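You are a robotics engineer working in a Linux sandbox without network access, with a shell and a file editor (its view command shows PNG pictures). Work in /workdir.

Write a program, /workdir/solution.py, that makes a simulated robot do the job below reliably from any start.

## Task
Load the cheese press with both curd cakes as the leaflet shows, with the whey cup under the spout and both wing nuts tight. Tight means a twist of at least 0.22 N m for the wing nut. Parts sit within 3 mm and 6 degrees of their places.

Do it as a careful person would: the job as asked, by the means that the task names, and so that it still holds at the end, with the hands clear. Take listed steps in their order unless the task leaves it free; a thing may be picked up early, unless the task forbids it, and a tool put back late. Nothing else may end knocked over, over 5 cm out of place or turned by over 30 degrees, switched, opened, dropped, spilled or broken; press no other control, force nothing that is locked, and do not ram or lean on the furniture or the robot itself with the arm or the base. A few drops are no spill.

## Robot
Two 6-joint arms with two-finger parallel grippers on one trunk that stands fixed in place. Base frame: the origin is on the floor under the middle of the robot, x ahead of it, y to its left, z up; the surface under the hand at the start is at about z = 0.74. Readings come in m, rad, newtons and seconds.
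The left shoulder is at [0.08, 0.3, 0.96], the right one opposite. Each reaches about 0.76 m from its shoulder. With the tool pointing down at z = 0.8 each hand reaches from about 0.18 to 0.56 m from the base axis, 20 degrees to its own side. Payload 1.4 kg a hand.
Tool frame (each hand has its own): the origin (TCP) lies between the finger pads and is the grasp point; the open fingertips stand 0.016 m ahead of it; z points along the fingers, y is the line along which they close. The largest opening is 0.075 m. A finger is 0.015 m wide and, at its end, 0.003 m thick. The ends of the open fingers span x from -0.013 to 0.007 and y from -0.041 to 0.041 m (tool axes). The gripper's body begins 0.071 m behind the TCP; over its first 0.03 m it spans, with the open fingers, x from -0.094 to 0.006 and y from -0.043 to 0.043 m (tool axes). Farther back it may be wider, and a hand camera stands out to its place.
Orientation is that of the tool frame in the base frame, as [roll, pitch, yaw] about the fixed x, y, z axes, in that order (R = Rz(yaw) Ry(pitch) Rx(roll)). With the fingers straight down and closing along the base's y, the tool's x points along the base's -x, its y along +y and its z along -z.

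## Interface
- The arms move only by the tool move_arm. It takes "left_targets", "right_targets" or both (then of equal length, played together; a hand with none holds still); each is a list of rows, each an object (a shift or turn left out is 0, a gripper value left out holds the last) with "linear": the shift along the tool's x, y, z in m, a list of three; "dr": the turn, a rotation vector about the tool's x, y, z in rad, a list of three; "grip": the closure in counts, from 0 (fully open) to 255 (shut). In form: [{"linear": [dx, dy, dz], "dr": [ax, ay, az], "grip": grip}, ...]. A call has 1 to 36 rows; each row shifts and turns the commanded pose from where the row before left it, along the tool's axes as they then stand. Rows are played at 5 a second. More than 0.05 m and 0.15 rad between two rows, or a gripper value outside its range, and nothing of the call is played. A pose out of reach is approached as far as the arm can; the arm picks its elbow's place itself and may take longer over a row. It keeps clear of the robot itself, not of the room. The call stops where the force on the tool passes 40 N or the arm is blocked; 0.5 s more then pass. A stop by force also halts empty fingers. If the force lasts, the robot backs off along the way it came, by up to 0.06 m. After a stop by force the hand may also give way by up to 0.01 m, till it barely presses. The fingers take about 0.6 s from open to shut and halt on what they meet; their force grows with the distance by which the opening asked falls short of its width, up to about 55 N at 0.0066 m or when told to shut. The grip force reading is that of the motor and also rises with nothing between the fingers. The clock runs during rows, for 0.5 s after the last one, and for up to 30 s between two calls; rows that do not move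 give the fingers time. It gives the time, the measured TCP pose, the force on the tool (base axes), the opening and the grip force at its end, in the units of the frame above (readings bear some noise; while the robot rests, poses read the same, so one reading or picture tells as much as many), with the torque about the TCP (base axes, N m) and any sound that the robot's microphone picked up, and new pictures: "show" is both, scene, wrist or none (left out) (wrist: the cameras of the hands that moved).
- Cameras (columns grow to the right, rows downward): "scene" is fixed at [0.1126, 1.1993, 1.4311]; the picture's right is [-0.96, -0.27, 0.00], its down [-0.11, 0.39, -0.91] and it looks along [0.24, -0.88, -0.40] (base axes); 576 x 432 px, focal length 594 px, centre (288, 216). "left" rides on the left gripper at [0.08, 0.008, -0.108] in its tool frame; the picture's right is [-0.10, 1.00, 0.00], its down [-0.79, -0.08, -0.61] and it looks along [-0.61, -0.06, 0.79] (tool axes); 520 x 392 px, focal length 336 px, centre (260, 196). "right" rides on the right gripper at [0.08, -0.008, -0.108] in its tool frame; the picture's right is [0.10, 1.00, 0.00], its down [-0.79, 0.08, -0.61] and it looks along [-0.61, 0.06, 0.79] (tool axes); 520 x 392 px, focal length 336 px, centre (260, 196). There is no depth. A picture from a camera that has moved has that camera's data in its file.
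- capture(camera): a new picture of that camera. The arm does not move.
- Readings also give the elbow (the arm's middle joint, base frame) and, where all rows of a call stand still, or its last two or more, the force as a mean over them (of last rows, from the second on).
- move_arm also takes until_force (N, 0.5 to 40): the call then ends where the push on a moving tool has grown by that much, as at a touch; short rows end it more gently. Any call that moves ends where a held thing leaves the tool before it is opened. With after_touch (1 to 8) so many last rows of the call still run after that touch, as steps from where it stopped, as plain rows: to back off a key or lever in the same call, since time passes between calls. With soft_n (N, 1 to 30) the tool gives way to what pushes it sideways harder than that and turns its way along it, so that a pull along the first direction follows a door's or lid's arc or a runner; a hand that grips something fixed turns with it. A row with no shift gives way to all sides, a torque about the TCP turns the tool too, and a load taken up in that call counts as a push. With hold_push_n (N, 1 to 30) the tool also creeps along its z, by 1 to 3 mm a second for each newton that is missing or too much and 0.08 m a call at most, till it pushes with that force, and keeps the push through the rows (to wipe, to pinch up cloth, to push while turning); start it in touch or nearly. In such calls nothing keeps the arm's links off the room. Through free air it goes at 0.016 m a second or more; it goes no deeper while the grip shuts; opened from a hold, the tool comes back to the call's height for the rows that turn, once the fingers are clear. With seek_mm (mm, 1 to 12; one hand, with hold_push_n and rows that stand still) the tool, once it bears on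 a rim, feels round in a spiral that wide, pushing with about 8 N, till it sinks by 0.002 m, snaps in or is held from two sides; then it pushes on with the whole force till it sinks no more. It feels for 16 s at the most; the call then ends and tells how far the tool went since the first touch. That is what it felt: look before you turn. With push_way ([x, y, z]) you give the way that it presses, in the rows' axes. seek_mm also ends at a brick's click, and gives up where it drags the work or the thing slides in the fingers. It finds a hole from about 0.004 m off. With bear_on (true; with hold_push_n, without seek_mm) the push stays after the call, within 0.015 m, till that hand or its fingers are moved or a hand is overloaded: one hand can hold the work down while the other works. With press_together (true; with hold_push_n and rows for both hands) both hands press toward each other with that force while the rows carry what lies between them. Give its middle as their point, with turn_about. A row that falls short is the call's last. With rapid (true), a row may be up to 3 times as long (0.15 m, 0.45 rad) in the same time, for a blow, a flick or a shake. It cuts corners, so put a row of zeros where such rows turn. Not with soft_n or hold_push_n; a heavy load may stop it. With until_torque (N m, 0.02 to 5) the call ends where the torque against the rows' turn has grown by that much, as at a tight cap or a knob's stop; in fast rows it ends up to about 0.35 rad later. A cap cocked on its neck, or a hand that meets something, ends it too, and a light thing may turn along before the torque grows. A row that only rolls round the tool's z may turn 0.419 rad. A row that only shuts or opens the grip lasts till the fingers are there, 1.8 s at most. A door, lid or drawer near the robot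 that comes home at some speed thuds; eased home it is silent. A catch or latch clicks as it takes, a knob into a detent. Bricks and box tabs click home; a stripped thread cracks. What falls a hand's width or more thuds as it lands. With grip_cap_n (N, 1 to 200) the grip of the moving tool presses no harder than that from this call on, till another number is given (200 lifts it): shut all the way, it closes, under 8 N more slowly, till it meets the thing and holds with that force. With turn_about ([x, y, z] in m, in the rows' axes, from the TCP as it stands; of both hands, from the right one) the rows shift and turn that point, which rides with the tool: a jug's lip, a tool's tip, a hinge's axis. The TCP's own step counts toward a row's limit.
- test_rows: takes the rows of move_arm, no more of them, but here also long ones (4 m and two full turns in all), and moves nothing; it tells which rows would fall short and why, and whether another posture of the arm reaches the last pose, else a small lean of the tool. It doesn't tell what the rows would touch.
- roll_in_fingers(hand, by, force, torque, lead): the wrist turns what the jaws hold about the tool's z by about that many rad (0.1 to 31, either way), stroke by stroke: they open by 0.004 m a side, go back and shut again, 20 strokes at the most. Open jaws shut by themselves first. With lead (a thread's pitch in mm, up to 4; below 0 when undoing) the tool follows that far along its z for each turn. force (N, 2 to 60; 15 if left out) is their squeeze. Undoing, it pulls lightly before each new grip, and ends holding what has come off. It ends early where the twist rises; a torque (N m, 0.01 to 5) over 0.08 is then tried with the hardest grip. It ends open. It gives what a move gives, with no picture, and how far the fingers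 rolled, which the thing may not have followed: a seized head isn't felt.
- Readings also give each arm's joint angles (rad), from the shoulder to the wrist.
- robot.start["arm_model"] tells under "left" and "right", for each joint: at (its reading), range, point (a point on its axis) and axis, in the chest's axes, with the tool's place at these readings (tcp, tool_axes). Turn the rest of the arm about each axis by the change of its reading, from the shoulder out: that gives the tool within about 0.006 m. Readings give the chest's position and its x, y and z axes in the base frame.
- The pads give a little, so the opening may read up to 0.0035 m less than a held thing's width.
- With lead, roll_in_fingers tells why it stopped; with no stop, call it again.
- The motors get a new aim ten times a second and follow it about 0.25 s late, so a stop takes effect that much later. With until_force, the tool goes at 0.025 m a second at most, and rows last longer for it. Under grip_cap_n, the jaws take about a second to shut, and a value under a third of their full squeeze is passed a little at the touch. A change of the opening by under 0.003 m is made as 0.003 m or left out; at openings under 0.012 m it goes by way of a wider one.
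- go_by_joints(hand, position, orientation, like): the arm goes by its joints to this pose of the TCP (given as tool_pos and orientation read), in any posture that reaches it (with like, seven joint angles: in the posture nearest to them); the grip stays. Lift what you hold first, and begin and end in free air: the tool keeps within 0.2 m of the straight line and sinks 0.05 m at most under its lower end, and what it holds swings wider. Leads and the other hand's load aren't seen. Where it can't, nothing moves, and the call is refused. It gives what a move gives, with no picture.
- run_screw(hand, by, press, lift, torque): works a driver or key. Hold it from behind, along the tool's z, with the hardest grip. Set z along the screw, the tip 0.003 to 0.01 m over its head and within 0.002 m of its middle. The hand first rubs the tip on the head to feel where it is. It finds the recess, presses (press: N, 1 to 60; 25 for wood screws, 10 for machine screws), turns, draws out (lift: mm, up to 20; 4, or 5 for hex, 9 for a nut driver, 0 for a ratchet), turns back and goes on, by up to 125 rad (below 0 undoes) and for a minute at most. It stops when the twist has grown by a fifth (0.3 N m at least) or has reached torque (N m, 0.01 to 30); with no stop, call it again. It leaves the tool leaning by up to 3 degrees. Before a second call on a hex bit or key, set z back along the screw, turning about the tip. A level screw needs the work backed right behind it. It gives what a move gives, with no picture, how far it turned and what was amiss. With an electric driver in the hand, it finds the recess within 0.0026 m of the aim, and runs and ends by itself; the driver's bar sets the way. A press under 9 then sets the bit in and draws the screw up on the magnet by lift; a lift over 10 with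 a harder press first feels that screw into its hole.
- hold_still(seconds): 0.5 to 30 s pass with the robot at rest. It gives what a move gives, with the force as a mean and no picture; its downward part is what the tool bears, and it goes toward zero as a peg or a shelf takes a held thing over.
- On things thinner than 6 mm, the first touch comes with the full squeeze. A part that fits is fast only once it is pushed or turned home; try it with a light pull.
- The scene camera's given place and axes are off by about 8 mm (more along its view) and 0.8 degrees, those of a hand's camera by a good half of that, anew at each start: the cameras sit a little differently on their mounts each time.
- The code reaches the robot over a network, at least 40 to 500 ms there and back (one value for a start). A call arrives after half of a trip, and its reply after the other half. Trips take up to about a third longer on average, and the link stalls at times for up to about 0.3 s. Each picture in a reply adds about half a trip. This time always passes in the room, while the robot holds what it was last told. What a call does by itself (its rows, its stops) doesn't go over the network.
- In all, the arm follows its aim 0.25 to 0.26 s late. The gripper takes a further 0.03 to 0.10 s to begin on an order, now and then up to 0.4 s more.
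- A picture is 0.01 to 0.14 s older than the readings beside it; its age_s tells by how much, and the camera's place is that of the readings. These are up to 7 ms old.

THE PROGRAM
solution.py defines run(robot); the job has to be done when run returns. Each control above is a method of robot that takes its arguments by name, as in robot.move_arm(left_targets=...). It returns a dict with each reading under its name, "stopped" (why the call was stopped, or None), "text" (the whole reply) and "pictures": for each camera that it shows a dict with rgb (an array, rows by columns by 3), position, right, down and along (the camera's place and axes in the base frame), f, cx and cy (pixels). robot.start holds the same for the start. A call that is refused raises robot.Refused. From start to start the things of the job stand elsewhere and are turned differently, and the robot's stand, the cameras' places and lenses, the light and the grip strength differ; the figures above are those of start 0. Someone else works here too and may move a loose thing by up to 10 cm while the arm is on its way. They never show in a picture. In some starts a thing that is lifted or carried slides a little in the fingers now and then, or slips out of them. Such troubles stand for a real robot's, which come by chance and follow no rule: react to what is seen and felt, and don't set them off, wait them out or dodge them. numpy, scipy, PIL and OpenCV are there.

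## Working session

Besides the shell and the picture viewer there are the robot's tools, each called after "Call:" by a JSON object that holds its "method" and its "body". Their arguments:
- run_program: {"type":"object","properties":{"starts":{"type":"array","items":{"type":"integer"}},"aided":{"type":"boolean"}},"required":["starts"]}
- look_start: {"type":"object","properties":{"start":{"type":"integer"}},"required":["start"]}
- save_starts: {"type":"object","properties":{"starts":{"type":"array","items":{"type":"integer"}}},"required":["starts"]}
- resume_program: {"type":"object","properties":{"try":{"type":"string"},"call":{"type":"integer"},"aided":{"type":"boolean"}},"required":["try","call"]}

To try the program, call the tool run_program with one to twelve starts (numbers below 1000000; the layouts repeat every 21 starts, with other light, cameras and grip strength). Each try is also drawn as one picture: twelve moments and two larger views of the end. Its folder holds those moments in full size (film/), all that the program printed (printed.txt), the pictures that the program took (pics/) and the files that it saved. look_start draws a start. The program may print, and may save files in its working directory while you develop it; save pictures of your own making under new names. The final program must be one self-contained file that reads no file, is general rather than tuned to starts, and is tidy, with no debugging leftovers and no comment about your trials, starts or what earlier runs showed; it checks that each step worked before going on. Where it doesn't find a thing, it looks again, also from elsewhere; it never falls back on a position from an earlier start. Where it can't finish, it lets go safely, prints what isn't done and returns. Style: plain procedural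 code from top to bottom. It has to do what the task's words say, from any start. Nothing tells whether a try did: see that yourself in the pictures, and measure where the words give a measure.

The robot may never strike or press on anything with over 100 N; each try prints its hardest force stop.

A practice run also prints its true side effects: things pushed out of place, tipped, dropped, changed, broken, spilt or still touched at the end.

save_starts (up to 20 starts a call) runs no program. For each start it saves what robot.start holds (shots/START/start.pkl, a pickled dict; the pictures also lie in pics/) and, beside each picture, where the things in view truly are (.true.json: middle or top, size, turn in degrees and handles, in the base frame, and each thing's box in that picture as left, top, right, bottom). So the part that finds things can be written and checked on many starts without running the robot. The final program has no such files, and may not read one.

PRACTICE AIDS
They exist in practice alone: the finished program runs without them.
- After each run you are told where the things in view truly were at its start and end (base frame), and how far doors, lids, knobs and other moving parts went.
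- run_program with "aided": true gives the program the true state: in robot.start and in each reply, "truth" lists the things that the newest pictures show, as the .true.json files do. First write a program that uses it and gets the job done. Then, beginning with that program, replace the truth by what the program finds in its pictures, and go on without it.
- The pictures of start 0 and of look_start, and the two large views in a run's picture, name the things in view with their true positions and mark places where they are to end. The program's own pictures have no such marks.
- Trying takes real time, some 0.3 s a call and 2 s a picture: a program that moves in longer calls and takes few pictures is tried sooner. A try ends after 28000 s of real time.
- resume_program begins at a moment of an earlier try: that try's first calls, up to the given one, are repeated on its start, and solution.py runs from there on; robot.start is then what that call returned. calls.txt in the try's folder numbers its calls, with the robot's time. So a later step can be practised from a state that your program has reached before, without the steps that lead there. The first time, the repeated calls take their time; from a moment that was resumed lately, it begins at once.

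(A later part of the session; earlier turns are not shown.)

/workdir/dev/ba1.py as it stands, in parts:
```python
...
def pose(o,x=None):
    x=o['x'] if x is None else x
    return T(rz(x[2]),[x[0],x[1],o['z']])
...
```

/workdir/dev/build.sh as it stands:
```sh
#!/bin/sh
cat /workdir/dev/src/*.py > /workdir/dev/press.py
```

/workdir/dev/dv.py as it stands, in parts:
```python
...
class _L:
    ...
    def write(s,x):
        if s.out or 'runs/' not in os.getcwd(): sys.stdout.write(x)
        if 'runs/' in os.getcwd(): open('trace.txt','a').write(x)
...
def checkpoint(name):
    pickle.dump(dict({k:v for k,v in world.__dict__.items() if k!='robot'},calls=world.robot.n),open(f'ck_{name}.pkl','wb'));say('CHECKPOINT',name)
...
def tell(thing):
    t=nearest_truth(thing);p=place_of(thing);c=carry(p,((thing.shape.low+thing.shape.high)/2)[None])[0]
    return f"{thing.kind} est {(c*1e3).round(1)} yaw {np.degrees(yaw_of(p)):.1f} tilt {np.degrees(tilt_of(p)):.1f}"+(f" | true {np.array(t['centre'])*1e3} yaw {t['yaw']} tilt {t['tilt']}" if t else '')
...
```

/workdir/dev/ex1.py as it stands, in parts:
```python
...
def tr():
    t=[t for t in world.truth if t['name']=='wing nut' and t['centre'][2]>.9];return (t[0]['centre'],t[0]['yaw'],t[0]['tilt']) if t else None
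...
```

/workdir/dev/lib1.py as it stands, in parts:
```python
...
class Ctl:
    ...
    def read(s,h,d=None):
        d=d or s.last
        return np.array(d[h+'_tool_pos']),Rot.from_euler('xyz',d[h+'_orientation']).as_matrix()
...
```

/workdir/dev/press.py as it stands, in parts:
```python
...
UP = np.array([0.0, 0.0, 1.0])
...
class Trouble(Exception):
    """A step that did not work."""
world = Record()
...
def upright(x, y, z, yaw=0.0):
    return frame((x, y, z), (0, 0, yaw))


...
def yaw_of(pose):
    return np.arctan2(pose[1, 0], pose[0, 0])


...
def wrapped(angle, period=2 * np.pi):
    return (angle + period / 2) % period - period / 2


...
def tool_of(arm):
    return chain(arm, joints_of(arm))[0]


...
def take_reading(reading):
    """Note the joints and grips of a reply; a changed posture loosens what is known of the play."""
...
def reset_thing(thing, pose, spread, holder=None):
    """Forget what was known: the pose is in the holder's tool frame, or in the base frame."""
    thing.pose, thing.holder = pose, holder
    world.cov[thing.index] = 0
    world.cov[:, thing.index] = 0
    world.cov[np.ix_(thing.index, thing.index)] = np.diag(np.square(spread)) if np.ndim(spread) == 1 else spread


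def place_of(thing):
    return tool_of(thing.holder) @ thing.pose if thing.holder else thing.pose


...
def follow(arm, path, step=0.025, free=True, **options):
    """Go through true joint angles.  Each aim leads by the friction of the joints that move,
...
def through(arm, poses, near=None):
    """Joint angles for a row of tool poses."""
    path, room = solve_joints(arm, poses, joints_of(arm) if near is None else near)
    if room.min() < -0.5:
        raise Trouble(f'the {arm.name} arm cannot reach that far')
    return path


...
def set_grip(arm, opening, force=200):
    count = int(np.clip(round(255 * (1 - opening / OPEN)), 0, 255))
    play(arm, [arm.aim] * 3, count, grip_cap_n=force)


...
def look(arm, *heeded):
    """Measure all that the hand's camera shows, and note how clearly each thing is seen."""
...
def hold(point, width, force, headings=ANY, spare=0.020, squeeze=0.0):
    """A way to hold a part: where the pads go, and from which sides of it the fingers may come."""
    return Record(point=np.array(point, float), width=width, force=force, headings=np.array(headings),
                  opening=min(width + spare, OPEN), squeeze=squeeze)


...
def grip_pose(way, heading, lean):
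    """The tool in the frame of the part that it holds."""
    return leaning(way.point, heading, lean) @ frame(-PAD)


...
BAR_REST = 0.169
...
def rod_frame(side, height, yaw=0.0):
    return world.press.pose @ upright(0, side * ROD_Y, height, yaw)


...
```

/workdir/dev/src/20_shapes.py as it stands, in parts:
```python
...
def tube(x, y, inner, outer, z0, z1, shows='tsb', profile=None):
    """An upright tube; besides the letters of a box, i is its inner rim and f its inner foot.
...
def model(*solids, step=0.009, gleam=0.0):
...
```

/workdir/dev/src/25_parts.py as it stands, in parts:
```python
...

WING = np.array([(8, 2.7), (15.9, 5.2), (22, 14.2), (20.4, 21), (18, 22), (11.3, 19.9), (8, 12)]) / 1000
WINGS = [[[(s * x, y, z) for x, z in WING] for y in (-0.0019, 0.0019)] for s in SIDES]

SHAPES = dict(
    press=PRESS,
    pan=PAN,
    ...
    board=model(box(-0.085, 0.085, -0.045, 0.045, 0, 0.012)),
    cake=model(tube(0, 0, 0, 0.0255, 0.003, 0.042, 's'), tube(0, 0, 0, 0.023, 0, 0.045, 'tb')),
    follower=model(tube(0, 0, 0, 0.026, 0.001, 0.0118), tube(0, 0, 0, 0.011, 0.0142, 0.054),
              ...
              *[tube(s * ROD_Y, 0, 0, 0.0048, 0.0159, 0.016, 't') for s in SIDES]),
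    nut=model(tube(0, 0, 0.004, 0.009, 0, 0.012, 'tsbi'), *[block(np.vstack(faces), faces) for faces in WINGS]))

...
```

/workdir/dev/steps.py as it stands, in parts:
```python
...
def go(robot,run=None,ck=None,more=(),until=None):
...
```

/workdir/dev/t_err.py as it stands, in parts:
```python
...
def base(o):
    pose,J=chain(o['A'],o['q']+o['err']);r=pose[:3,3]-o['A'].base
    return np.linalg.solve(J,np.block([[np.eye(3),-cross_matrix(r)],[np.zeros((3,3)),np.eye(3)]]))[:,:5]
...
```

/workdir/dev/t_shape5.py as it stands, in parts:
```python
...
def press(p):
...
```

View /workdir/dev/m.png

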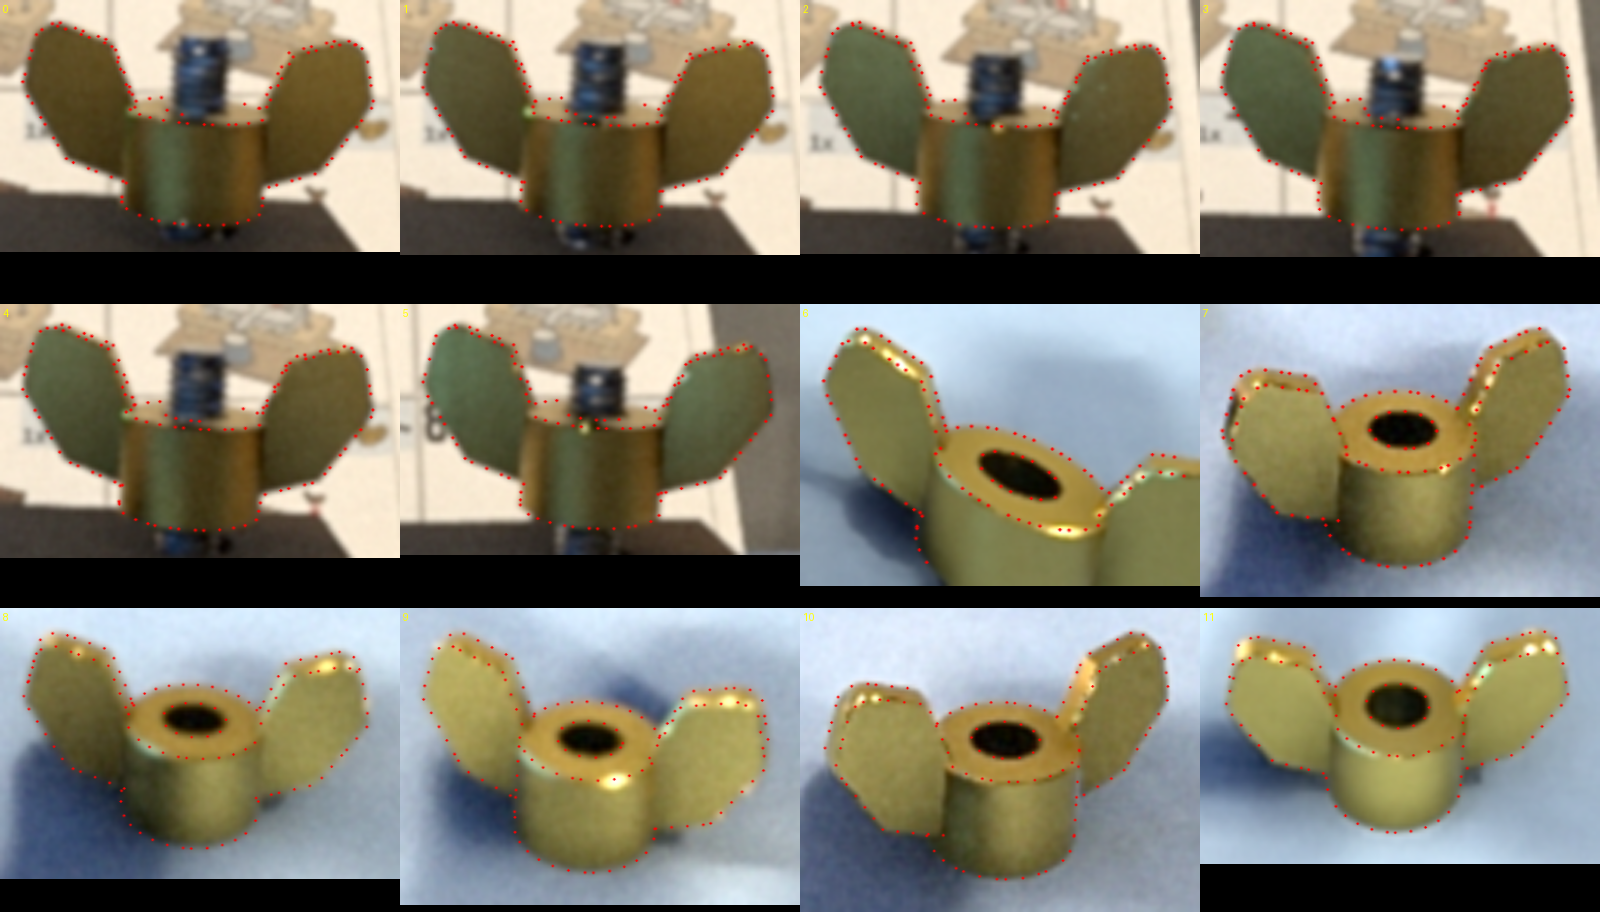

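View /workdir/dev/m2.png

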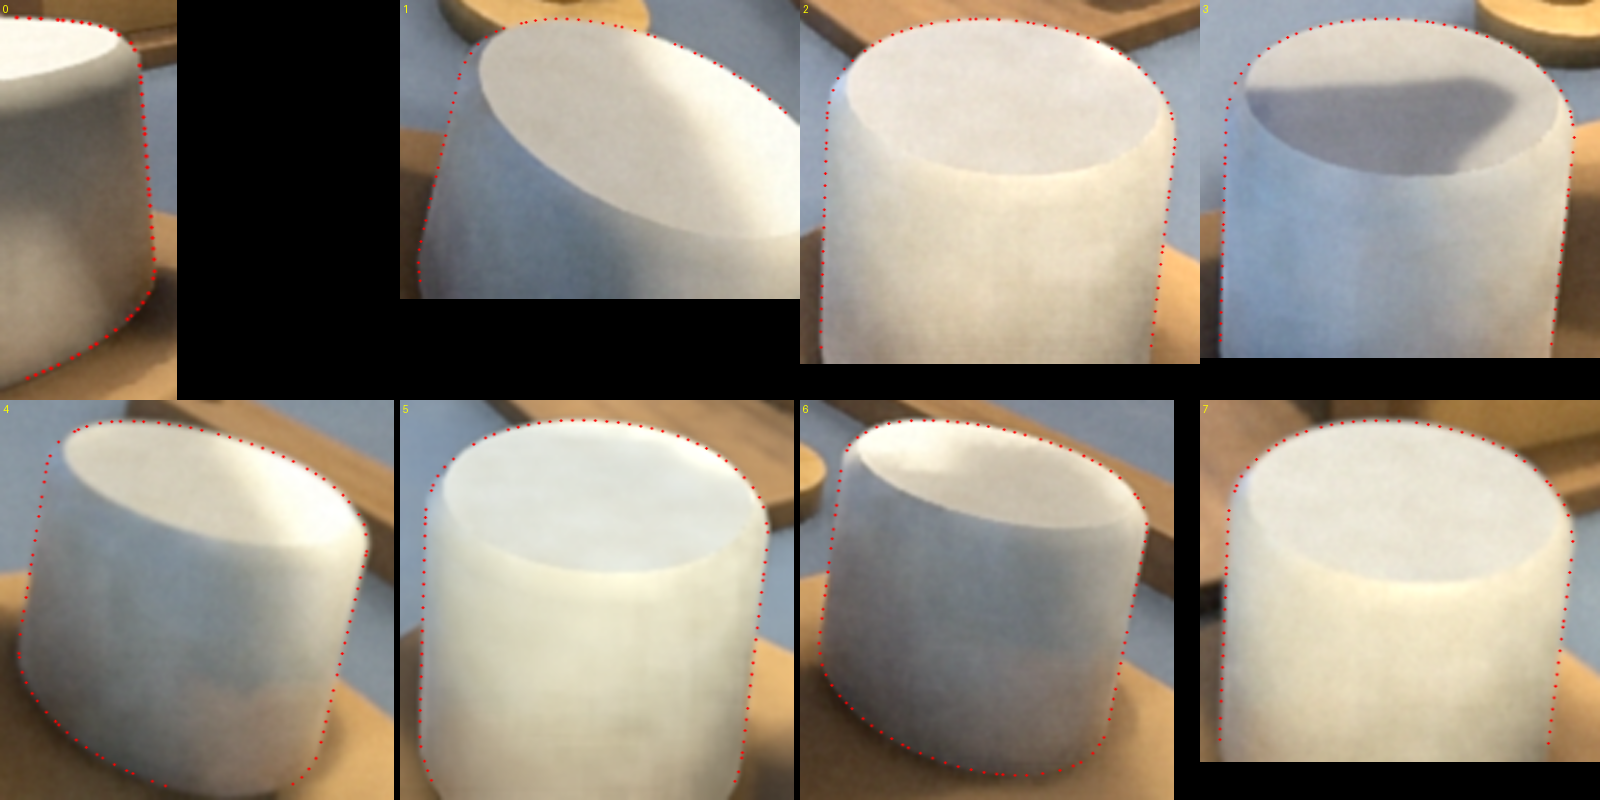

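```bash
cd /workdir/dev; python3 - <<'E'
s=open('src/25_parts.py').read()
s=s.replace("[(8, 2.7), (15.9, 5.2), (22, 14.2), (20.4, 21), (18, 22), (11.3, 19.9), (8, 12)]","[(8, 2.8), (15.8, 5.5), (21.8, 14.4), (20.2, 21.2), (18.1, 22.1), (11.2, 20.1), (8, 12)]")
s=s.replace("\nSHAPES = dict(","CAKE = [(0, 0), (0.0225, 0), (0.0247, 0.0014), (0.0255, 0.004), (0.0255, 0.041), (0.0248, 0.0434), (0.0229, 0.0452), (0, 0.0452)]\n\nSHAPES = dict(")
s=s.replace("cake=model(tube(0, 0, 0, 0.0255, 0.003, 0.042, 's'), tube(0, 0, 0, 0.023, 0, 0.045, 'tb')),","cake=model(tube(0, 0, 0, 0.0255, 0.004, 0.041, 's', CAKE), tube(0, 0, 0, 0.0225, 0, 0.045, '')),")
s=s.replace("tube(0, 0, 0.004, 0.009, 0, 0.012, 'tsbi')","tube(0, 0, 0.004, 0.00885, 0, 0.0122, 'tsbi')")
open('src/25_parts.py','w').write(s)
E
cat > src/86_nuts.py <<'E'
# ---------------------------------------------------------------- the wing nuts

THREAD_START = 0.192
NUT_REST = BAR_REST + 0.016
TURNING = (hold((0, 0, 0.0075), 0.018, 30), hold((0.002, 0, 0.0075), 0.0435, 30))
TURNING_LEAN = 0.84
ON_ROD = np.array([0.0003, 0.0003, 0.0005, 0.003, 0.003, 0.03])


def height_on_rod(nut):
    return (inv(world.press.pose) @ place_of(nut))[2, 3]


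def back_on_rod(arm, nut, yaw, spread=ON_ROD):
    """The nut stands free on its rod, turned so far."""
    height = np.clip(height_on_rod(nut), NUT_REST - 0.003, THREAD_START)
    arm.held = None
    reset_thing(nut, rod_frame(arm.side, height, yaw - yaw_of(world.press.pose)), spread)


def swing(arm, nut, way, headings, sink=0.0):
    """Joint angles that carry the fingers round a nut through some headings."""
    headings = np.linspace(*headings, int(abs(headings[1] - headings[0]) / 0.2) + 2)[1:]
    centre = nut.pose[:3, 3] - sink * UP
    return through(arm, [upright(*centre, heading) @ grip_pose(way, 0, TURNING_LEAN) for heading in headings])


def heading_of(arm):
    return np.arctan2(*tool_of(arm)[1::-1, 2])


def twist_on(arm, nut):
    """The torque with which the nut resists being tightened, as the mean of some readings."""
    twists = []
    for _ in range(3):
        take_reading(world.robot.hold_still(seconds=0.5))
        lever = tool_of(arm)[:3, 3] - nut.pose[:3, 3]
        twists.append((world.reading[arm.name + '_wrist_torque'] + np.cross(lever, world.reading[arm.name + '_contact_force']))[2])
    return np.mean(twists)


def stroke(arm, nut, limit, step):
    """Turn a nut by about a quarter, by its hub or by its wing tips, as they happen to stand."""
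    middle = np.arctan2(*(nut.pose[:2, 3] - arm.base[:2])[::-1])
    start = middle + 0.1 + wrapped(yaw_of(nut.pose) - middle - 0.1, np.pi / 2) % (np.pi / 2)
    start -= np.pi / 2 * (start > middle + 0.9)
    way = TURNING[int(abs(wrapped(start - yaw_of(nut.pose), np.pi)) > np.pi / 4)]
    follow(arm, swing(arm, nut, way, (heading_of(arm), start)), 0.033)
    set_grip(arm, 0, way.force)
    say('stroke', np.degrees([start, middle]), arm.opening)
    if abs(arm.opening + 0.001 - way.width) > 0.003:
        raise Trouble('the fingers missed the nut')
    offset, end, twist = yaw_of(nut.pose) - heading_of(arm), middle - np.pi / 4, 0
    headings = np.linspace(start, end, int((start - end) / step) + 2)
    for ends in zip(headings, headings[1:]):
        follow(arm, swing(arm, nut, way, ends, 0.003), 0.025, free=False)
        twist = twist_on(arm, nut) if step < 1 else 0
        say('  ', round(np.degrees(ends[1])), round(np.degrees(heading_of(arm)), 1), round(twist, 3), world.reading[arm.name + '_contact_force'], tr())
        if twist > limit:
            break
    back_on_rod(arm, nut, heading_of(arm) + offset)
    set_grip(arm, 0.06)
    look(arm, nut)
    say('free', tell(nut), height_on_rod(nut))
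    return twist


E
sh build.sh; cat >> ex1.py <<'E'
P.tr=tr
def more():
    arm=world.arms[1];nut=world.nut
    for k in range(16):
        t=stroke(arm,nut,.4,.2 if height_on_rod(nut)<NUT_REST+.0015 else 2);checkpoint(f'u{k}')
        if t>.4: break
MORE=[('st11',None),('more',more)]
E
cat > ../solution.py <<'E'
import sys; sys.path.insert(0,'/workdir/dev')
from ex1 import *
def run(robot): go(robot,'021_start3','st11',MORE)
E
grep st11 ../runs/021_start3/trace.txt
```

```text
[544 t=980 w=313] CHECKPOINT st11
```

Call:
{"method": "resume_program", "body": {"try": "021_start3", "call": 544, "aided": true}}

```text
start 3: the program ran to its end; ended at 1454 s after 304 calls; force stops 0; side effects: press bar is still touched; picture: runs/022_start3/film.png
truly, at the start (base frame, m): whey pan middle [0.557, 0.231, 0.749], turned -91.0 degrees; cheese mould middle [0.333, 0.226, 0.775], turned -74.0 degrees; curd cake middle [0.367, -0.18, 0.774], turned -84.0 degrees; wooden follower middle [0.509, -0.181, 0.767], turned -89.0 degrees; cheese mould middle [0.449, 0.21, 0.775], turned -91.0 degrees; curd cake middle [0.377, -0.263, 0.774], turned -84.0 degrees; wooden follower middle [0.614, -0.313, 0.767], turned -98.0 degrees; pressure bar middle [0.543, -0.384, 0.748], turned -2.0 degrees; whey cup middle [0.54, 0.435, 0.762], turned -80.0 degrees; wing nut middle [0.389, -0.479, 0.751], turned -80.0 degrees; wing nut middle [0.638, -0.464, 0.751], turned -77.0 degrees; curd board middle [0.372, -0.222, 0.746], turned -84.0 degrees
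truly, at the end (base frame, m): whey pan middle [0.523, 0.001, 0.811], turned -91.0 degrees; cheese mould middle [0.538, 0.041, 0.841], turned -5.0 degrees; wooden follower middle [0.538, -0.038, 0.882], turned -140.0 degrees; cheese mould middle [0.538, -0.039, 0.841], turned -82.0 degrees; wooden follower middle [0.538, 0.04, 0.882], turned -48.0 degrees; pressure bar middle [0.539, 0.0, 0.918], turned 90.0 degrees; whey cup middle [0.447, 0.0, 0.772], turned -66.0 degrees; wing nut middle [0.538, -0.1, 0.934], turned -14.0 degrees; wing nut middle [0.638, -0.464, 0.751], turned -77.0 degrees; press leaflet middle [0.753, 0.007, 0.873], turned -86.0 degrees; curd board middle [0.372, -0.222, 0.746], turned -84.0 degrees
t est [ 532.5 -101.6  939.1] yaw -21.3 tilt 0.0 | true [ 538. -100.  938.] yaw -19.0 tilt 0 0.1882894834254627
[561 t=1025 w=44] stroke [68.73 22.78] 0.0427
[564 t=1031 w=51] free nut est [ 532.6 -101.7  938.4] yaw -112.1 tilt 0.0 | true [ 538. -100.  938.] yaw -110.0 tilt 0 0.1876428803731196
[566 t=1040 w=58] stroke [67.88 22.76] 0.017
[569 t=1046 w=67] free nut est [ 532.5 -101.7  938. ] yaw 159.7 tilt 0.0 | true [ 538. -100.  937.] yaw 162.0 tilt 0 0.18726445448436857
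[571 t=1053 w=72] stroke [69.72 22.76] 0.0425
[574 t=1060 w=80] free nut est [ 532.6 -101.6  937.6] yaw 68.6 tilt 0.1 | true [ 538. -100.  937.] yaw 70.0 tilt 0 0.1868316667714176
[576 t=1068 w=87] stroke [68.55 22.76] 0.0169
[579 t=1075 w=95] free nut est [ 532.6 -101.8  937.4] yaw -20.5 tilt 0.0 | true [ 538. -100.  937.] yaw -18.0 tilt 0 0.18656377079552056
[581 t=1082 w=100] stroke [69.5  22.74] 0.0425
[584 t=1088 w=107] free nut est [ 532.6 -101.7  937. ] yaw -111.8 tilt 0.0 | true [ 538. -100.  936.] yaw -110.0 tilt 0 0.1861863353410842
[586 t=1097 w=113] stroke [68.21 22.75] 0.017
[620 t=1139 w=156] free nut est [ 531.8 -101.7  936.7] yaw 165.0 tilt 0.0 | true [ 538. -100.  936.] yaw 164.0 tilt 0 0.18593667971662076
[622 t=1144 w=161] stroke [-14.98  22.79] 0.017
[628 t=1150 w=168] free nut est [ 532.7 -102.1  937. ] yaw 157.6 tilt 0.0 | true [ 538. -100.  936.] yaw 158.0 tilt 0 0.18624899409025586
[630 t=1157 w=174] stroke [67.64 22.71] 0.0425
[664 t=1199 w=229] free nut est [ 532.6 -101.9  936.4] yaw 67.9 tilt 0.1 | true [ 538. -100.  936.] yaw 68.0 tilt 0 0.1856055429018103
[666 t=1207 w=238] stroke [67.91 22.74] 0.017
[700 t=1250 w=312] free nut est [ 532.7 -102.   935.9] yaw -20.7 tilt 0.0 | true [ 538. -100.  936.] yaw -18.0 tilt 0 0.1851280825541909
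[702 t=1258 w=321] stroke [69.25 22.73] 0.0426
[736 t=1300 w=391] free nut est [ 532.8 -101.8  935.6] yaw -112.5 tilt 0.1 | true [ 538. -100.  935.] yaw -110.0 tilt 0 0.1848116933860744
[738 t=1308 w=399] stroke [67.54 22.74] 0.0169
[772 t=1350 w=473] free nut est [ 532.1 -101.6  935.4] yaw 163.5 tilt 0.0 | true [ 538. -100.  935.] yaw 165.0 tilt 0 0.18456892833220517
[774 t=1358 w=481] stroke [73.46 22.79] 0.0425
[812 t=1404 w=553] free nut est [ 532.8 -101.9  935. ] yaw 67.3 tilt 0.1 | true [ 538. -100.  935.] yaw 70.0 tilt 0 0.18413570831146375
[814 t=1412 w=565] stroke [67.28 22.73] 0.0169
[848 t=1454 w=642] free nut est [ 532.8 -102.1  935.2] yaw -22.5 tilt 0.0 | true [ 538. -100.  934.] yaw -14.0 tilt 0 0.18434629098987365
```

```bash
cd /workdir; ls runs | tail -20; ls dev dev/src; wc -l dev/src/*.py dev/*.py; grep -v ' look\| grip' runs/022_start3/trace.txt | tail -150
```

```text
010_start2
011_start0
011_start1
012_start0
012_start1
012_start3
013_start0
013_start1
014_start1
015_start1
016_start1
017_start0
017_start14
017_start2
017_start3
018_start3
019_start3
020_start3
021_start3
022_start3
dev:
__pycache__
ba0.py
ba1.py
ba2.py
build.sh
crop.py
d1.pkl
d2.pkl
dv.py
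edge.py
ex1.py
fing.py
gz.py
kin1.py
lib0.py
lib1.py
m.png
m2.png
mont.py
plot.py
pp.py
press.py
rep_010_start1.pkl
rep_010_start14.pkl
rep_010_start2.pkl
rep_011_start0.pkl
rep_011_start1.pkl
shapes.py
src
src_v1
steps.py
t1.py
t_bar.py
t_cal.py
t_err.py
t_feas.py
t_fing.py
t_kp.py
t_lag.py
t_plan.py
t_rep.py
t_rep2.py
t_rep3.py
t_shape.py
t_shape2.py
t_shape3.py
t_shape4.py
t_shape5.py
t_shape6.py
t_thr.py
t_views.py
t_z.py
z.png
z2.png
zoom.py

dev/src:
10_head.py
20_shapes.py
25_parts.py
30_arm.py
40_vision.py
45_search.py
50_motion.py
60_look.py
70_plan.py
80_handle.py
84_bar.py
86_nuts.py
90_job.py
    92 dev/src/10_head.py
   125 dev/src/20_shapes.py
    67 dev/src/25_parts.py
   192 dev/src/30_arm.py
   213 dev/src/40_vision.py
   125 dev/src/45_search.py
   202 dev/src/50_motion.py
   113 dev/src/60_look.py
    78 dev/src/70_plan.py
   109 dev/src/80_handle.py
   131 dev/src/84_bar.py
    67 dev/src/86_nuts.py
    32 dev/src/90_job.py
    33 dev/ba0.py
    67 dev/ba1.py
    48 dev/ba2.py
    10 dev/crop.py
   101 dev/dv.py
    82 dev/edge.py
    66 dev/ex1.py
    38 dev/fing.py
    10 dev/gz.py
    34 dev/kin1.py
    42 dev/lib0.py
    35 dev/lib1.py
    14 dev/mont.py
    15 dev/plot.py
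    23 dev/pp.py
  1546 dev/press.py
    22 dev/shapes.py
    30 dev/steps.py
    11 dev/t1.py
     8 dev/t_bar.py
    24 dev/t_cal.py
    33 dev/t_err.py
    13 dev/t_feas.py
    14 dev/t_fing.py
    15 dev/t_kp.py
    10 dev/t_lag.py
    28 dev/t_plan.py
    26 dev/t_rep.py
    18 dev/t_rep2.py
    17 dev/t_rep3.py
    59 dev/t_shape.py
    11 dev/t_shape2.py
    15 dev/t_shape3.py
     6 dev/t_shape4.py
    13 dev/t_shape5.py
    28 dev/t_shape6.py
    31 dev/t_thr.py
    10 dev/t_views.py
    18 dev/t_z.py
    13 dev/zoom.py
  4183 total
[546 t=986 w=5] stroke [ 8.6 22.7] 0.017
[547 t=988 w=8]    -22 -21.8 0 [0.1, -0.4, 0.4] ([0.538, -0.1, 0.939], 160.0, 0)
[549 t=990 w=10] free nut est [ 532.5 -101.7  939.6] yaw 159.6 tilt 0.0 | true [ 538. -100.  939.] yaw 160.0 tilt 0 0.18887854557288375
[549 t=990 w=10] CHECKPOINT u0
[551 t=997 w=16] stroke [69.63 22.77] 0.0427
[552 t=1002 w=22]    -22 -22.1 0 [1.2, 0.1, 1.1] ([0.538, -0.1, 0.938], 69.0, 0)
[554 t=1004 w=24] free nut est [ 532.6 -101.9  939.6] yaw 68.2 tilt 0.0 | true [ 538. -100.  938.] yaw 69.0 tilt 0 0.1888883008511255
[554 t=1004 w=24] CHECKPOINT u1
[556 t=1012 w=30] stroke [68.21 22.74] 0.017
[557 t=1017 w=36]    -22 -22.3 0 [-0.8, -0.9, 0.6] ([0.538, -0.1, 0.938], -19.0, 0)
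[559 t=1018 w=38] free nut est [ 532.5 -101.6  939.1] yaw -21.3 tilt 0.0 | true [ 538. -100.  938.] yaw -19.0 tilt 0 0.1882894834254627
[559 t=1018 w=38] CHECKPOINT u2
[561 t=1025 w=44] stroke [68.73 22.78] 0.0427
[562 t=1030 w=49]    -22 -22.2 0 [-1.1, -0.5, -0.3] ([0.538, -0.1, 0.938], -110.0, 0)
[564 t=1031 w=51] free nut est [ 532.6 -101.7  938.4] yaw -112.1 tilt 0.0 | true [ 538. -100.  938.] yaw -110.0 tilt 0 0.1876428803731196
[564 t=1031 w=51] CHECKPOINT u3
[566 t=1040 w=58] stroke [67.88 22.76] 0.017
[567 t=1044 w=64]    -22 -22.3 0 [0.4, -0.2, 0.4] ([0.538, -0.1, 0.937], 162.0, 0)
[569 t=1046 w=67] free nut est [ 532.5 -101.7  938. ] yaw 159.7 tilt 0.0 | true [ 538. -100.  937.] yaw 162.0 tilt 0 0.18726445448436857
[569 t=1046 w=67] CHECKPOINT u4
[571 t=1053 w=72] stroke [69.72 22.76] 0.0425
[572 t=1059 w=78]    -22 -22.1 0 [1.4, 1.8, 0.6] ([0.538, -0.1, 0.937], 70.0, 0)
[574 t=1060 w=80] free nut est [ 532.6 -101.6  937.6] yaw 68.6 tilt 0.1 | true [ 538. -100.  937.] yaw 70.0 tilt 0 0.1868316667714176
[574 t=1060 w=80] CHECKPOINT u5
[576 t=1068 w=87] stroke [68.55 22.76] 0.0169
[577 t=1073 w=93]    -22 -21.8 0 [-1.7, -0.9, 0.3] ([0.538, -0.1, 0.937], -18.0, 0)
[579 t=1075 w=95] free nut est [ 532.6 -101.8  937.4] yaw -20.5 tilt 0.0 | true [ 538. -100.  937.] yaw -18.0 tilt 0 0.18656377079552056
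[579 t=1075 w=95] CHECKPOINT u6
[581 t=1082 w=100] stroke [69.5  22.74] 0.0425
[582 t=1087 w=105]    -22 -22.0 0 [0.1, -1.4, 0.3] ([0.538, -0.1, 0.936], -110.0, 0)
[584 t=1088 w=107] free nut est [ 532.6 -101.7  937. ] yaw -111.8 tilt 0.0 | true [ 538. -100.  936.] yaw -110.0 tilt 0 0.1861863353410842
[584 t=1088 w=107] CHECKPOINT u7
[586 t=1097 w=113] stroke [68.21 22.75] 0.017
[590 t=1102 w=118]    57 57.4 0.067 [-0.1, -1.1, 0.7] ([0.538, -0.1, 0.936], -120.0, 0)
[594 t=1107 w=123]    46 46.0 0.03 [-0.5, 0.0, 0.6] ([0.538, -0.1, 0.936], -131.0, 0)
[598 t=1112 w=128]    34 34.8 0.022 [2.1, 0.5, 0.8] ([0.538, -0.1, 0.936], -142.0, 0)
[602 t=1117 w=132]    23 23.3 0.034 [-0.6, -0.4, 0.0] ([0.538, -0.1, 0.936], -153.0, 0)
[606 t=1122 w=138]    12 11.5 -0.009 [2.3, 0.7, -0.2] ([0.538, -0.1, 0.936], -165.0, 0)
[610 t=1127 w=143]    0 0.3 0.019 [1.6, 0.0, -0.4] ([0.538, -0.1, 0.936], -175.0, 0)
[614 t=1132 w=148]    -11 -11.1 -0.009 [-1.3, -1.5, -1.1] ([0.538, -0.1, 0.936], 174.0, 0)
[618 t=1137 w=154]    -22 -22.6 0.006 [0.5, -0.7, 0.3] ([0.538, -0.1, 0.936], 164.0, 0)
[620 t=1139 w=156]  LOOSEN nut
[620 t=1139 w=156] free nut est [ 531.8 -101.7  936.7] yaw 165.0 tilt 0.0 | true [ 538. -100.  936.] yaw 164.0 tilt 0 0.18593667971662076
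[620 t=1139 w=156] CHECKPOINT u8
[622 t=1144 w=161] stroke [-14.98  22.79] 0.017
[626 t=1149 w=166]    -22 -22.8 -0.016 [1.1, 1.1, 1.9] ([0.538, -0.1, 0.936], 158.0, 0)
[628 t=1150 w=168] free nut est [ 532.7 -102.1  937. ] yaw 157.6 tilt 0.0 | true [ 538. -100.  936.] yaw 158.0 tilt 0 0.18624899409025586
[628 t=1150 w=168] CHECKPOINT u9
[630 t=1157 w=174] stroke [67.64 22.71] 0.0425
[634 t=1162 w=179]    56 57.3 0.049 [1.9, -0.3, 2.4] ([0.538, -0.1, 0.936], 148.0, 0)
[638 t=1167 w=185]    45 45.6 0.065 [-0.9, -0.8, 0.2] ([0.538, -0.1, 0.936], 136.0, 0)
[642 t=1172 w=190]    34 34.7 0.089 [-1.1, -1.2, 0.3] ([0.538, -0.1, 0.936], 125.0, 0)
[646 t=1178 w=197]    23 23.0 0.025 [-1.1, -0.7, -0.7] ([0.538, -0.1, 0.936], 113.0, 0)
[650 t=1183 w=202]    11 11.5 0.015 [-0.1, 0.0, 1.3] ([0.538, -0.1, 0.936], 102.0, 0)
[654 t=1188 w=211]    0 0.2 0.004 [-0.3, -1.2, 0.3] ([0.538, -0.1, 0.936], 91.0, 0)
[658 t=1193 w=219]    -11 -11.3 0.036 [0.9, 0.3, 0.9] ([0.538, -0.1, 0.936], 79.0, 0)
[662 t=1198 w=227]    -22 -22.6 0.032 [0.6, -0.2, 0.1] ([0.538, -0.1, 0.936], 68.0, 0)
[664 t=1199 w=229] free nut est [ 532.6 -101.9  936.4] yaw 67.9 tilt 0.1 | true [ 538. -100.  936.] yaw 68.0 tilt 0 0.1856055429018103
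[664 t=1199 w=229] CHECKPOINT u10
[666 t=1207 w=238] stroke [67.91 22.74] 0.017
[670 t=1213 w=248]    57 57.4 0.055 [2.5, 0.6, 2.0] ([0.538, -0.1, 0.936], 58.0, 0)
[674 t=1218 w=258]    45 45.7 0.039 [0.6, -0.6, 0.5] ([0.538, -0.1, 0.936], 46.0, 0)
[678 t=1223 w=268]    34 34.7 0.045 [0.9, -1.1, -0.8] ([0.538, -0.1, 0.936], 36.0, 0)
[682 t=1228 w=279]    23 23.1 0.046 [-0.6, 0.6, -0.5] ([0.538, -0.1, 0.936], 25.0, 0)
[686 t=1233 w=287]    12 11.8 0.041 [-0.9, -1.3, -0.6] ([0.538, -0.1, 0.936], 13.0, 0)
[690 t=1238 w=295]    0 0.2 0.004 [0.1, -0.3, 0.1] ([0.538, -0.1, 0.936], 2.0, 0)
[694 t=1244 w=303]    -11 -11.3 0.008 [0.1, 0.4, -0.6] ([0.538, -0.1, 0.936], -8.0, 0)
[698 t=1248 w=311]    -22 -22.4 0.027 [-0.4, -1.8, -0.1] ([0.538, -0.1, 0.936], -18.0, 0)
[700 t=1250 w=312] free nut est [ 532.7 -102.   935.9] yaw -20.7 tilt 0.0 | true [ 538. -100.  936.] yaw -18.0 tilt 0 0.1851280825541909
[700 t=1250 w=312] CHECKPOINT u11
[702 t=1258 w=321] stroke [69.25 22.73] 0.0426
[706 t=1263 w=329]    58 58.9 0.063 [-0.4, -0.1, -0.5] ([0.538, -0.1, 0.936], -29.0, 0)
[710 t=1268 w=337]    46 47.3 0.047 [1.9, 0.7, 0.3] ([0.538, -0.1, 0.935], -41.0, 0)
[714 t=1273 w=345]    35 35.4 0.039 [2.2, -1.0, -0.3] ([0.538, -0.1, 0.935], -52.0, 0)
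[718 t=1278 w=355]    23 23.8 0.036 [0.0, 0.5, -0.3] ([0.538, -0.1, 0.935], -64.0, 0)
[722 t=1283 w=364]    12 12.2 0.039 [-0.3, -1.1, 0.2] ([0.538, -0.1, 0.935], -75.0, 0)
[726 t=1288 w=372]    1 0.4 0.029 [0.0, -1.1, 0.6] ([0.538, -0.1, 0.935], -87.0, 0)
[730 t=1293 w=381]    -11 -10.8 0.031 [2.7, 0.0, 0.3] ([0.538, -0.1, 0.935], -98.0, 0)
[734 t=1298 w=389]    -22 -22.2 0.047 [1.8, 1.2, 0.0] ([0.538, -0.1, 0.935], -110.0, 0)
[736 t=1300 w=391] free nut est [ 532.8 -101.8  935.6] yaw -112.5 tilt 0.1 | true [ 538. -100.  935.] yaw -110.0 tilt 0 0.1848116933860744
[736 t=1300 w=391] CHECKPOINT u12
[738 t=1308 w=399] stroke [67.54 22.74] 0.0169
[742 t=1313 w=406]    56 56.9 0.032 [0.8, -0.3, 1.4] ([0.538, -0.1, 0.935], -120.0, 0)
[746 t=1318 w=414]    45 45.4 0.006 [1.3, 0.3, 0.1] ([0.538, -0.1, 0.935], -131.0, 0)
[750 t=1323 w=422]    34 34.0 0.004 [2.1, 0.4, -0.1] ([0.538, -0.1, 0.935], -142.0, 0)
[754 t=1328 w=431]    23 22.9 0.013 [0.2, -0.5, -0.2] ([0.538, -0.1, 0.935], -153.0, 0)
[758 t=1334 w=439]    11 11.2 -0.014 [-1.1, -0.9, 0.1] ([0.538, -0.1, 0.935], -164.0, 0)
[762 t=1338 w=449]    0 0.0 -0.005 [0.5, -0.2, -0.4] ([0.538, -0.1, 0.935], -174.0, 0)
[766 t=1344 w=460]    -11 -10.8 0.037 [1.1, -0.5, 0.6] ([0.538, -0.1, 0.935], 175.0, 0)
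[770 t=1349 w=469]    -22 -22.5 0.009 [1.2, -0.4, 0.0] ([0.538, -0.1, 0.935], 165.0, 0)
[772 t=1350 w=473]  LOOSEN nut
[772 t=1350 w=473] free nut est [ 532.1 -101.6  935.4] yaw 163.5 tilt 0.0 | true [ 538. -100.  935.] yaw 165.0 tilt 0 0.18456892833220517
[772 t=1350 w=473] CHECKPOINT u13
[774 t=1358 w=481] stroke [73.46 22.79] 0.0425
[778 t=1363 w=488]    63 63.4 0.084 [0.8, -0.4, -1.0] ([0.538, -0.1, 0.935], 155.0, 0)
[782 t=1368 w=496]    52 52.2 0.025 [0.6, 0.1, 0.0] ([0.538, -0.1, 0.935], 144.0, 0)
[786 t=1373 w=503]    42 41.9 0.039 [-0.6, -0.2, 1.2] ([0.538, -0.1, 0.935], 134.0, 0)
[790 t=1378 w=511]    31 31.3 0.048 [-0.9, -1.1, -0.1] ([0.538, -0.1, 0.935], 123.0, 0)
[794 t=1383 w=521]    20 20.6 0.034 [0.7, 0.0, 0.1] ([0.538, -0.1, 0.935], 113.0, 0)
[798 t=1388 w=528]    10 9.9 0.088 [1.6, -0.4, 0.6] ([0.538, -0.1, 0.935], 102.0, 0)
[802 t=1393 w=535]    -1 -1.2 0.047 [-0.1, -0.3, 0.3] ([0.538, -0.1, 0.935], 91.0, 0)
[806 t=1398 w=543]    -12 -12.0 0.028 [0.3, -1.4, 0.4] ([0.538, -0.1, 0.935], 80.0, 0)
[810 t=1403 w=550]    -22 -22.7 0.029 [1.6, 0.3, 0.9] ([0.538, -0.1, 0.935], 70.0, 0)
[812 t=1404 w=553] free nut est [ 532.8 -101.9  935. ] yaw 67.3 tilt 0.1 | true [ 538. -100.  935.] yaw 70.0 tilt 0 0.18413570831146375
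[812 t=1404 w=553] CHECKPOINT u14
[814 t=1412 w=565] stroke [67.28 22.73] 0.0169
[818 t=1417 w=574]    56 56.7 0.036 [0.8, 0.0, 0.5] ([0.538, -0.1, 0.935], 60.0, 0)
[822 t=1422 w=582]    45 45.3 0.014 [1.8, 1.6, 0.6] ([0.538, -0.1, 0.935], 49.0, 0)
[826 t=1428 w=592]    34 33.8 0.04 [-1.0, -0.3, -0.3] ([0.538, -0.1, 0.935], 38.0, 0)
[830 t=1433 w=601]    23 23.0 0.026 [0.5, -0.9, 1.0] ([0.538, -0.1, 0.934], 27.0, 0)
[834 t=1438 w=611]    11 11.2 0.014 [-0.1, -0.9, -0.3] ([0.538, -0.1, 0.934], 16.0, 0)
[838 t=1443 w=621]    0 -0.1 -0.005 [1.0, -0.6, 1.0] ([0.538, -0.1, 0.934], 6.0, 0)
[842 t=1448 w=631]    -11 -11.4 -0.013 [1.2, -0.8, 0.6] ([0.538, -0.1, 0.934], -4.0, 0)
[846 t=1453 w=639]    -22 -22.6 -0.028 [0.7, 0.1, -0.2] ([0.538, -0.1, 0.934], -14.0, 0)
[848 t=1454 w=642] free nut est [ 532.8 -102.1  935.2] yaw -22.5 tilt 0.0 | true [ 538. -100.  934.] yaw -14.0 tilt 0 0.18434629098987365
[848 t=1454 w=642] CHECKPOINT u15
[848 t=1454 w=642] CHECKPOINT more
```

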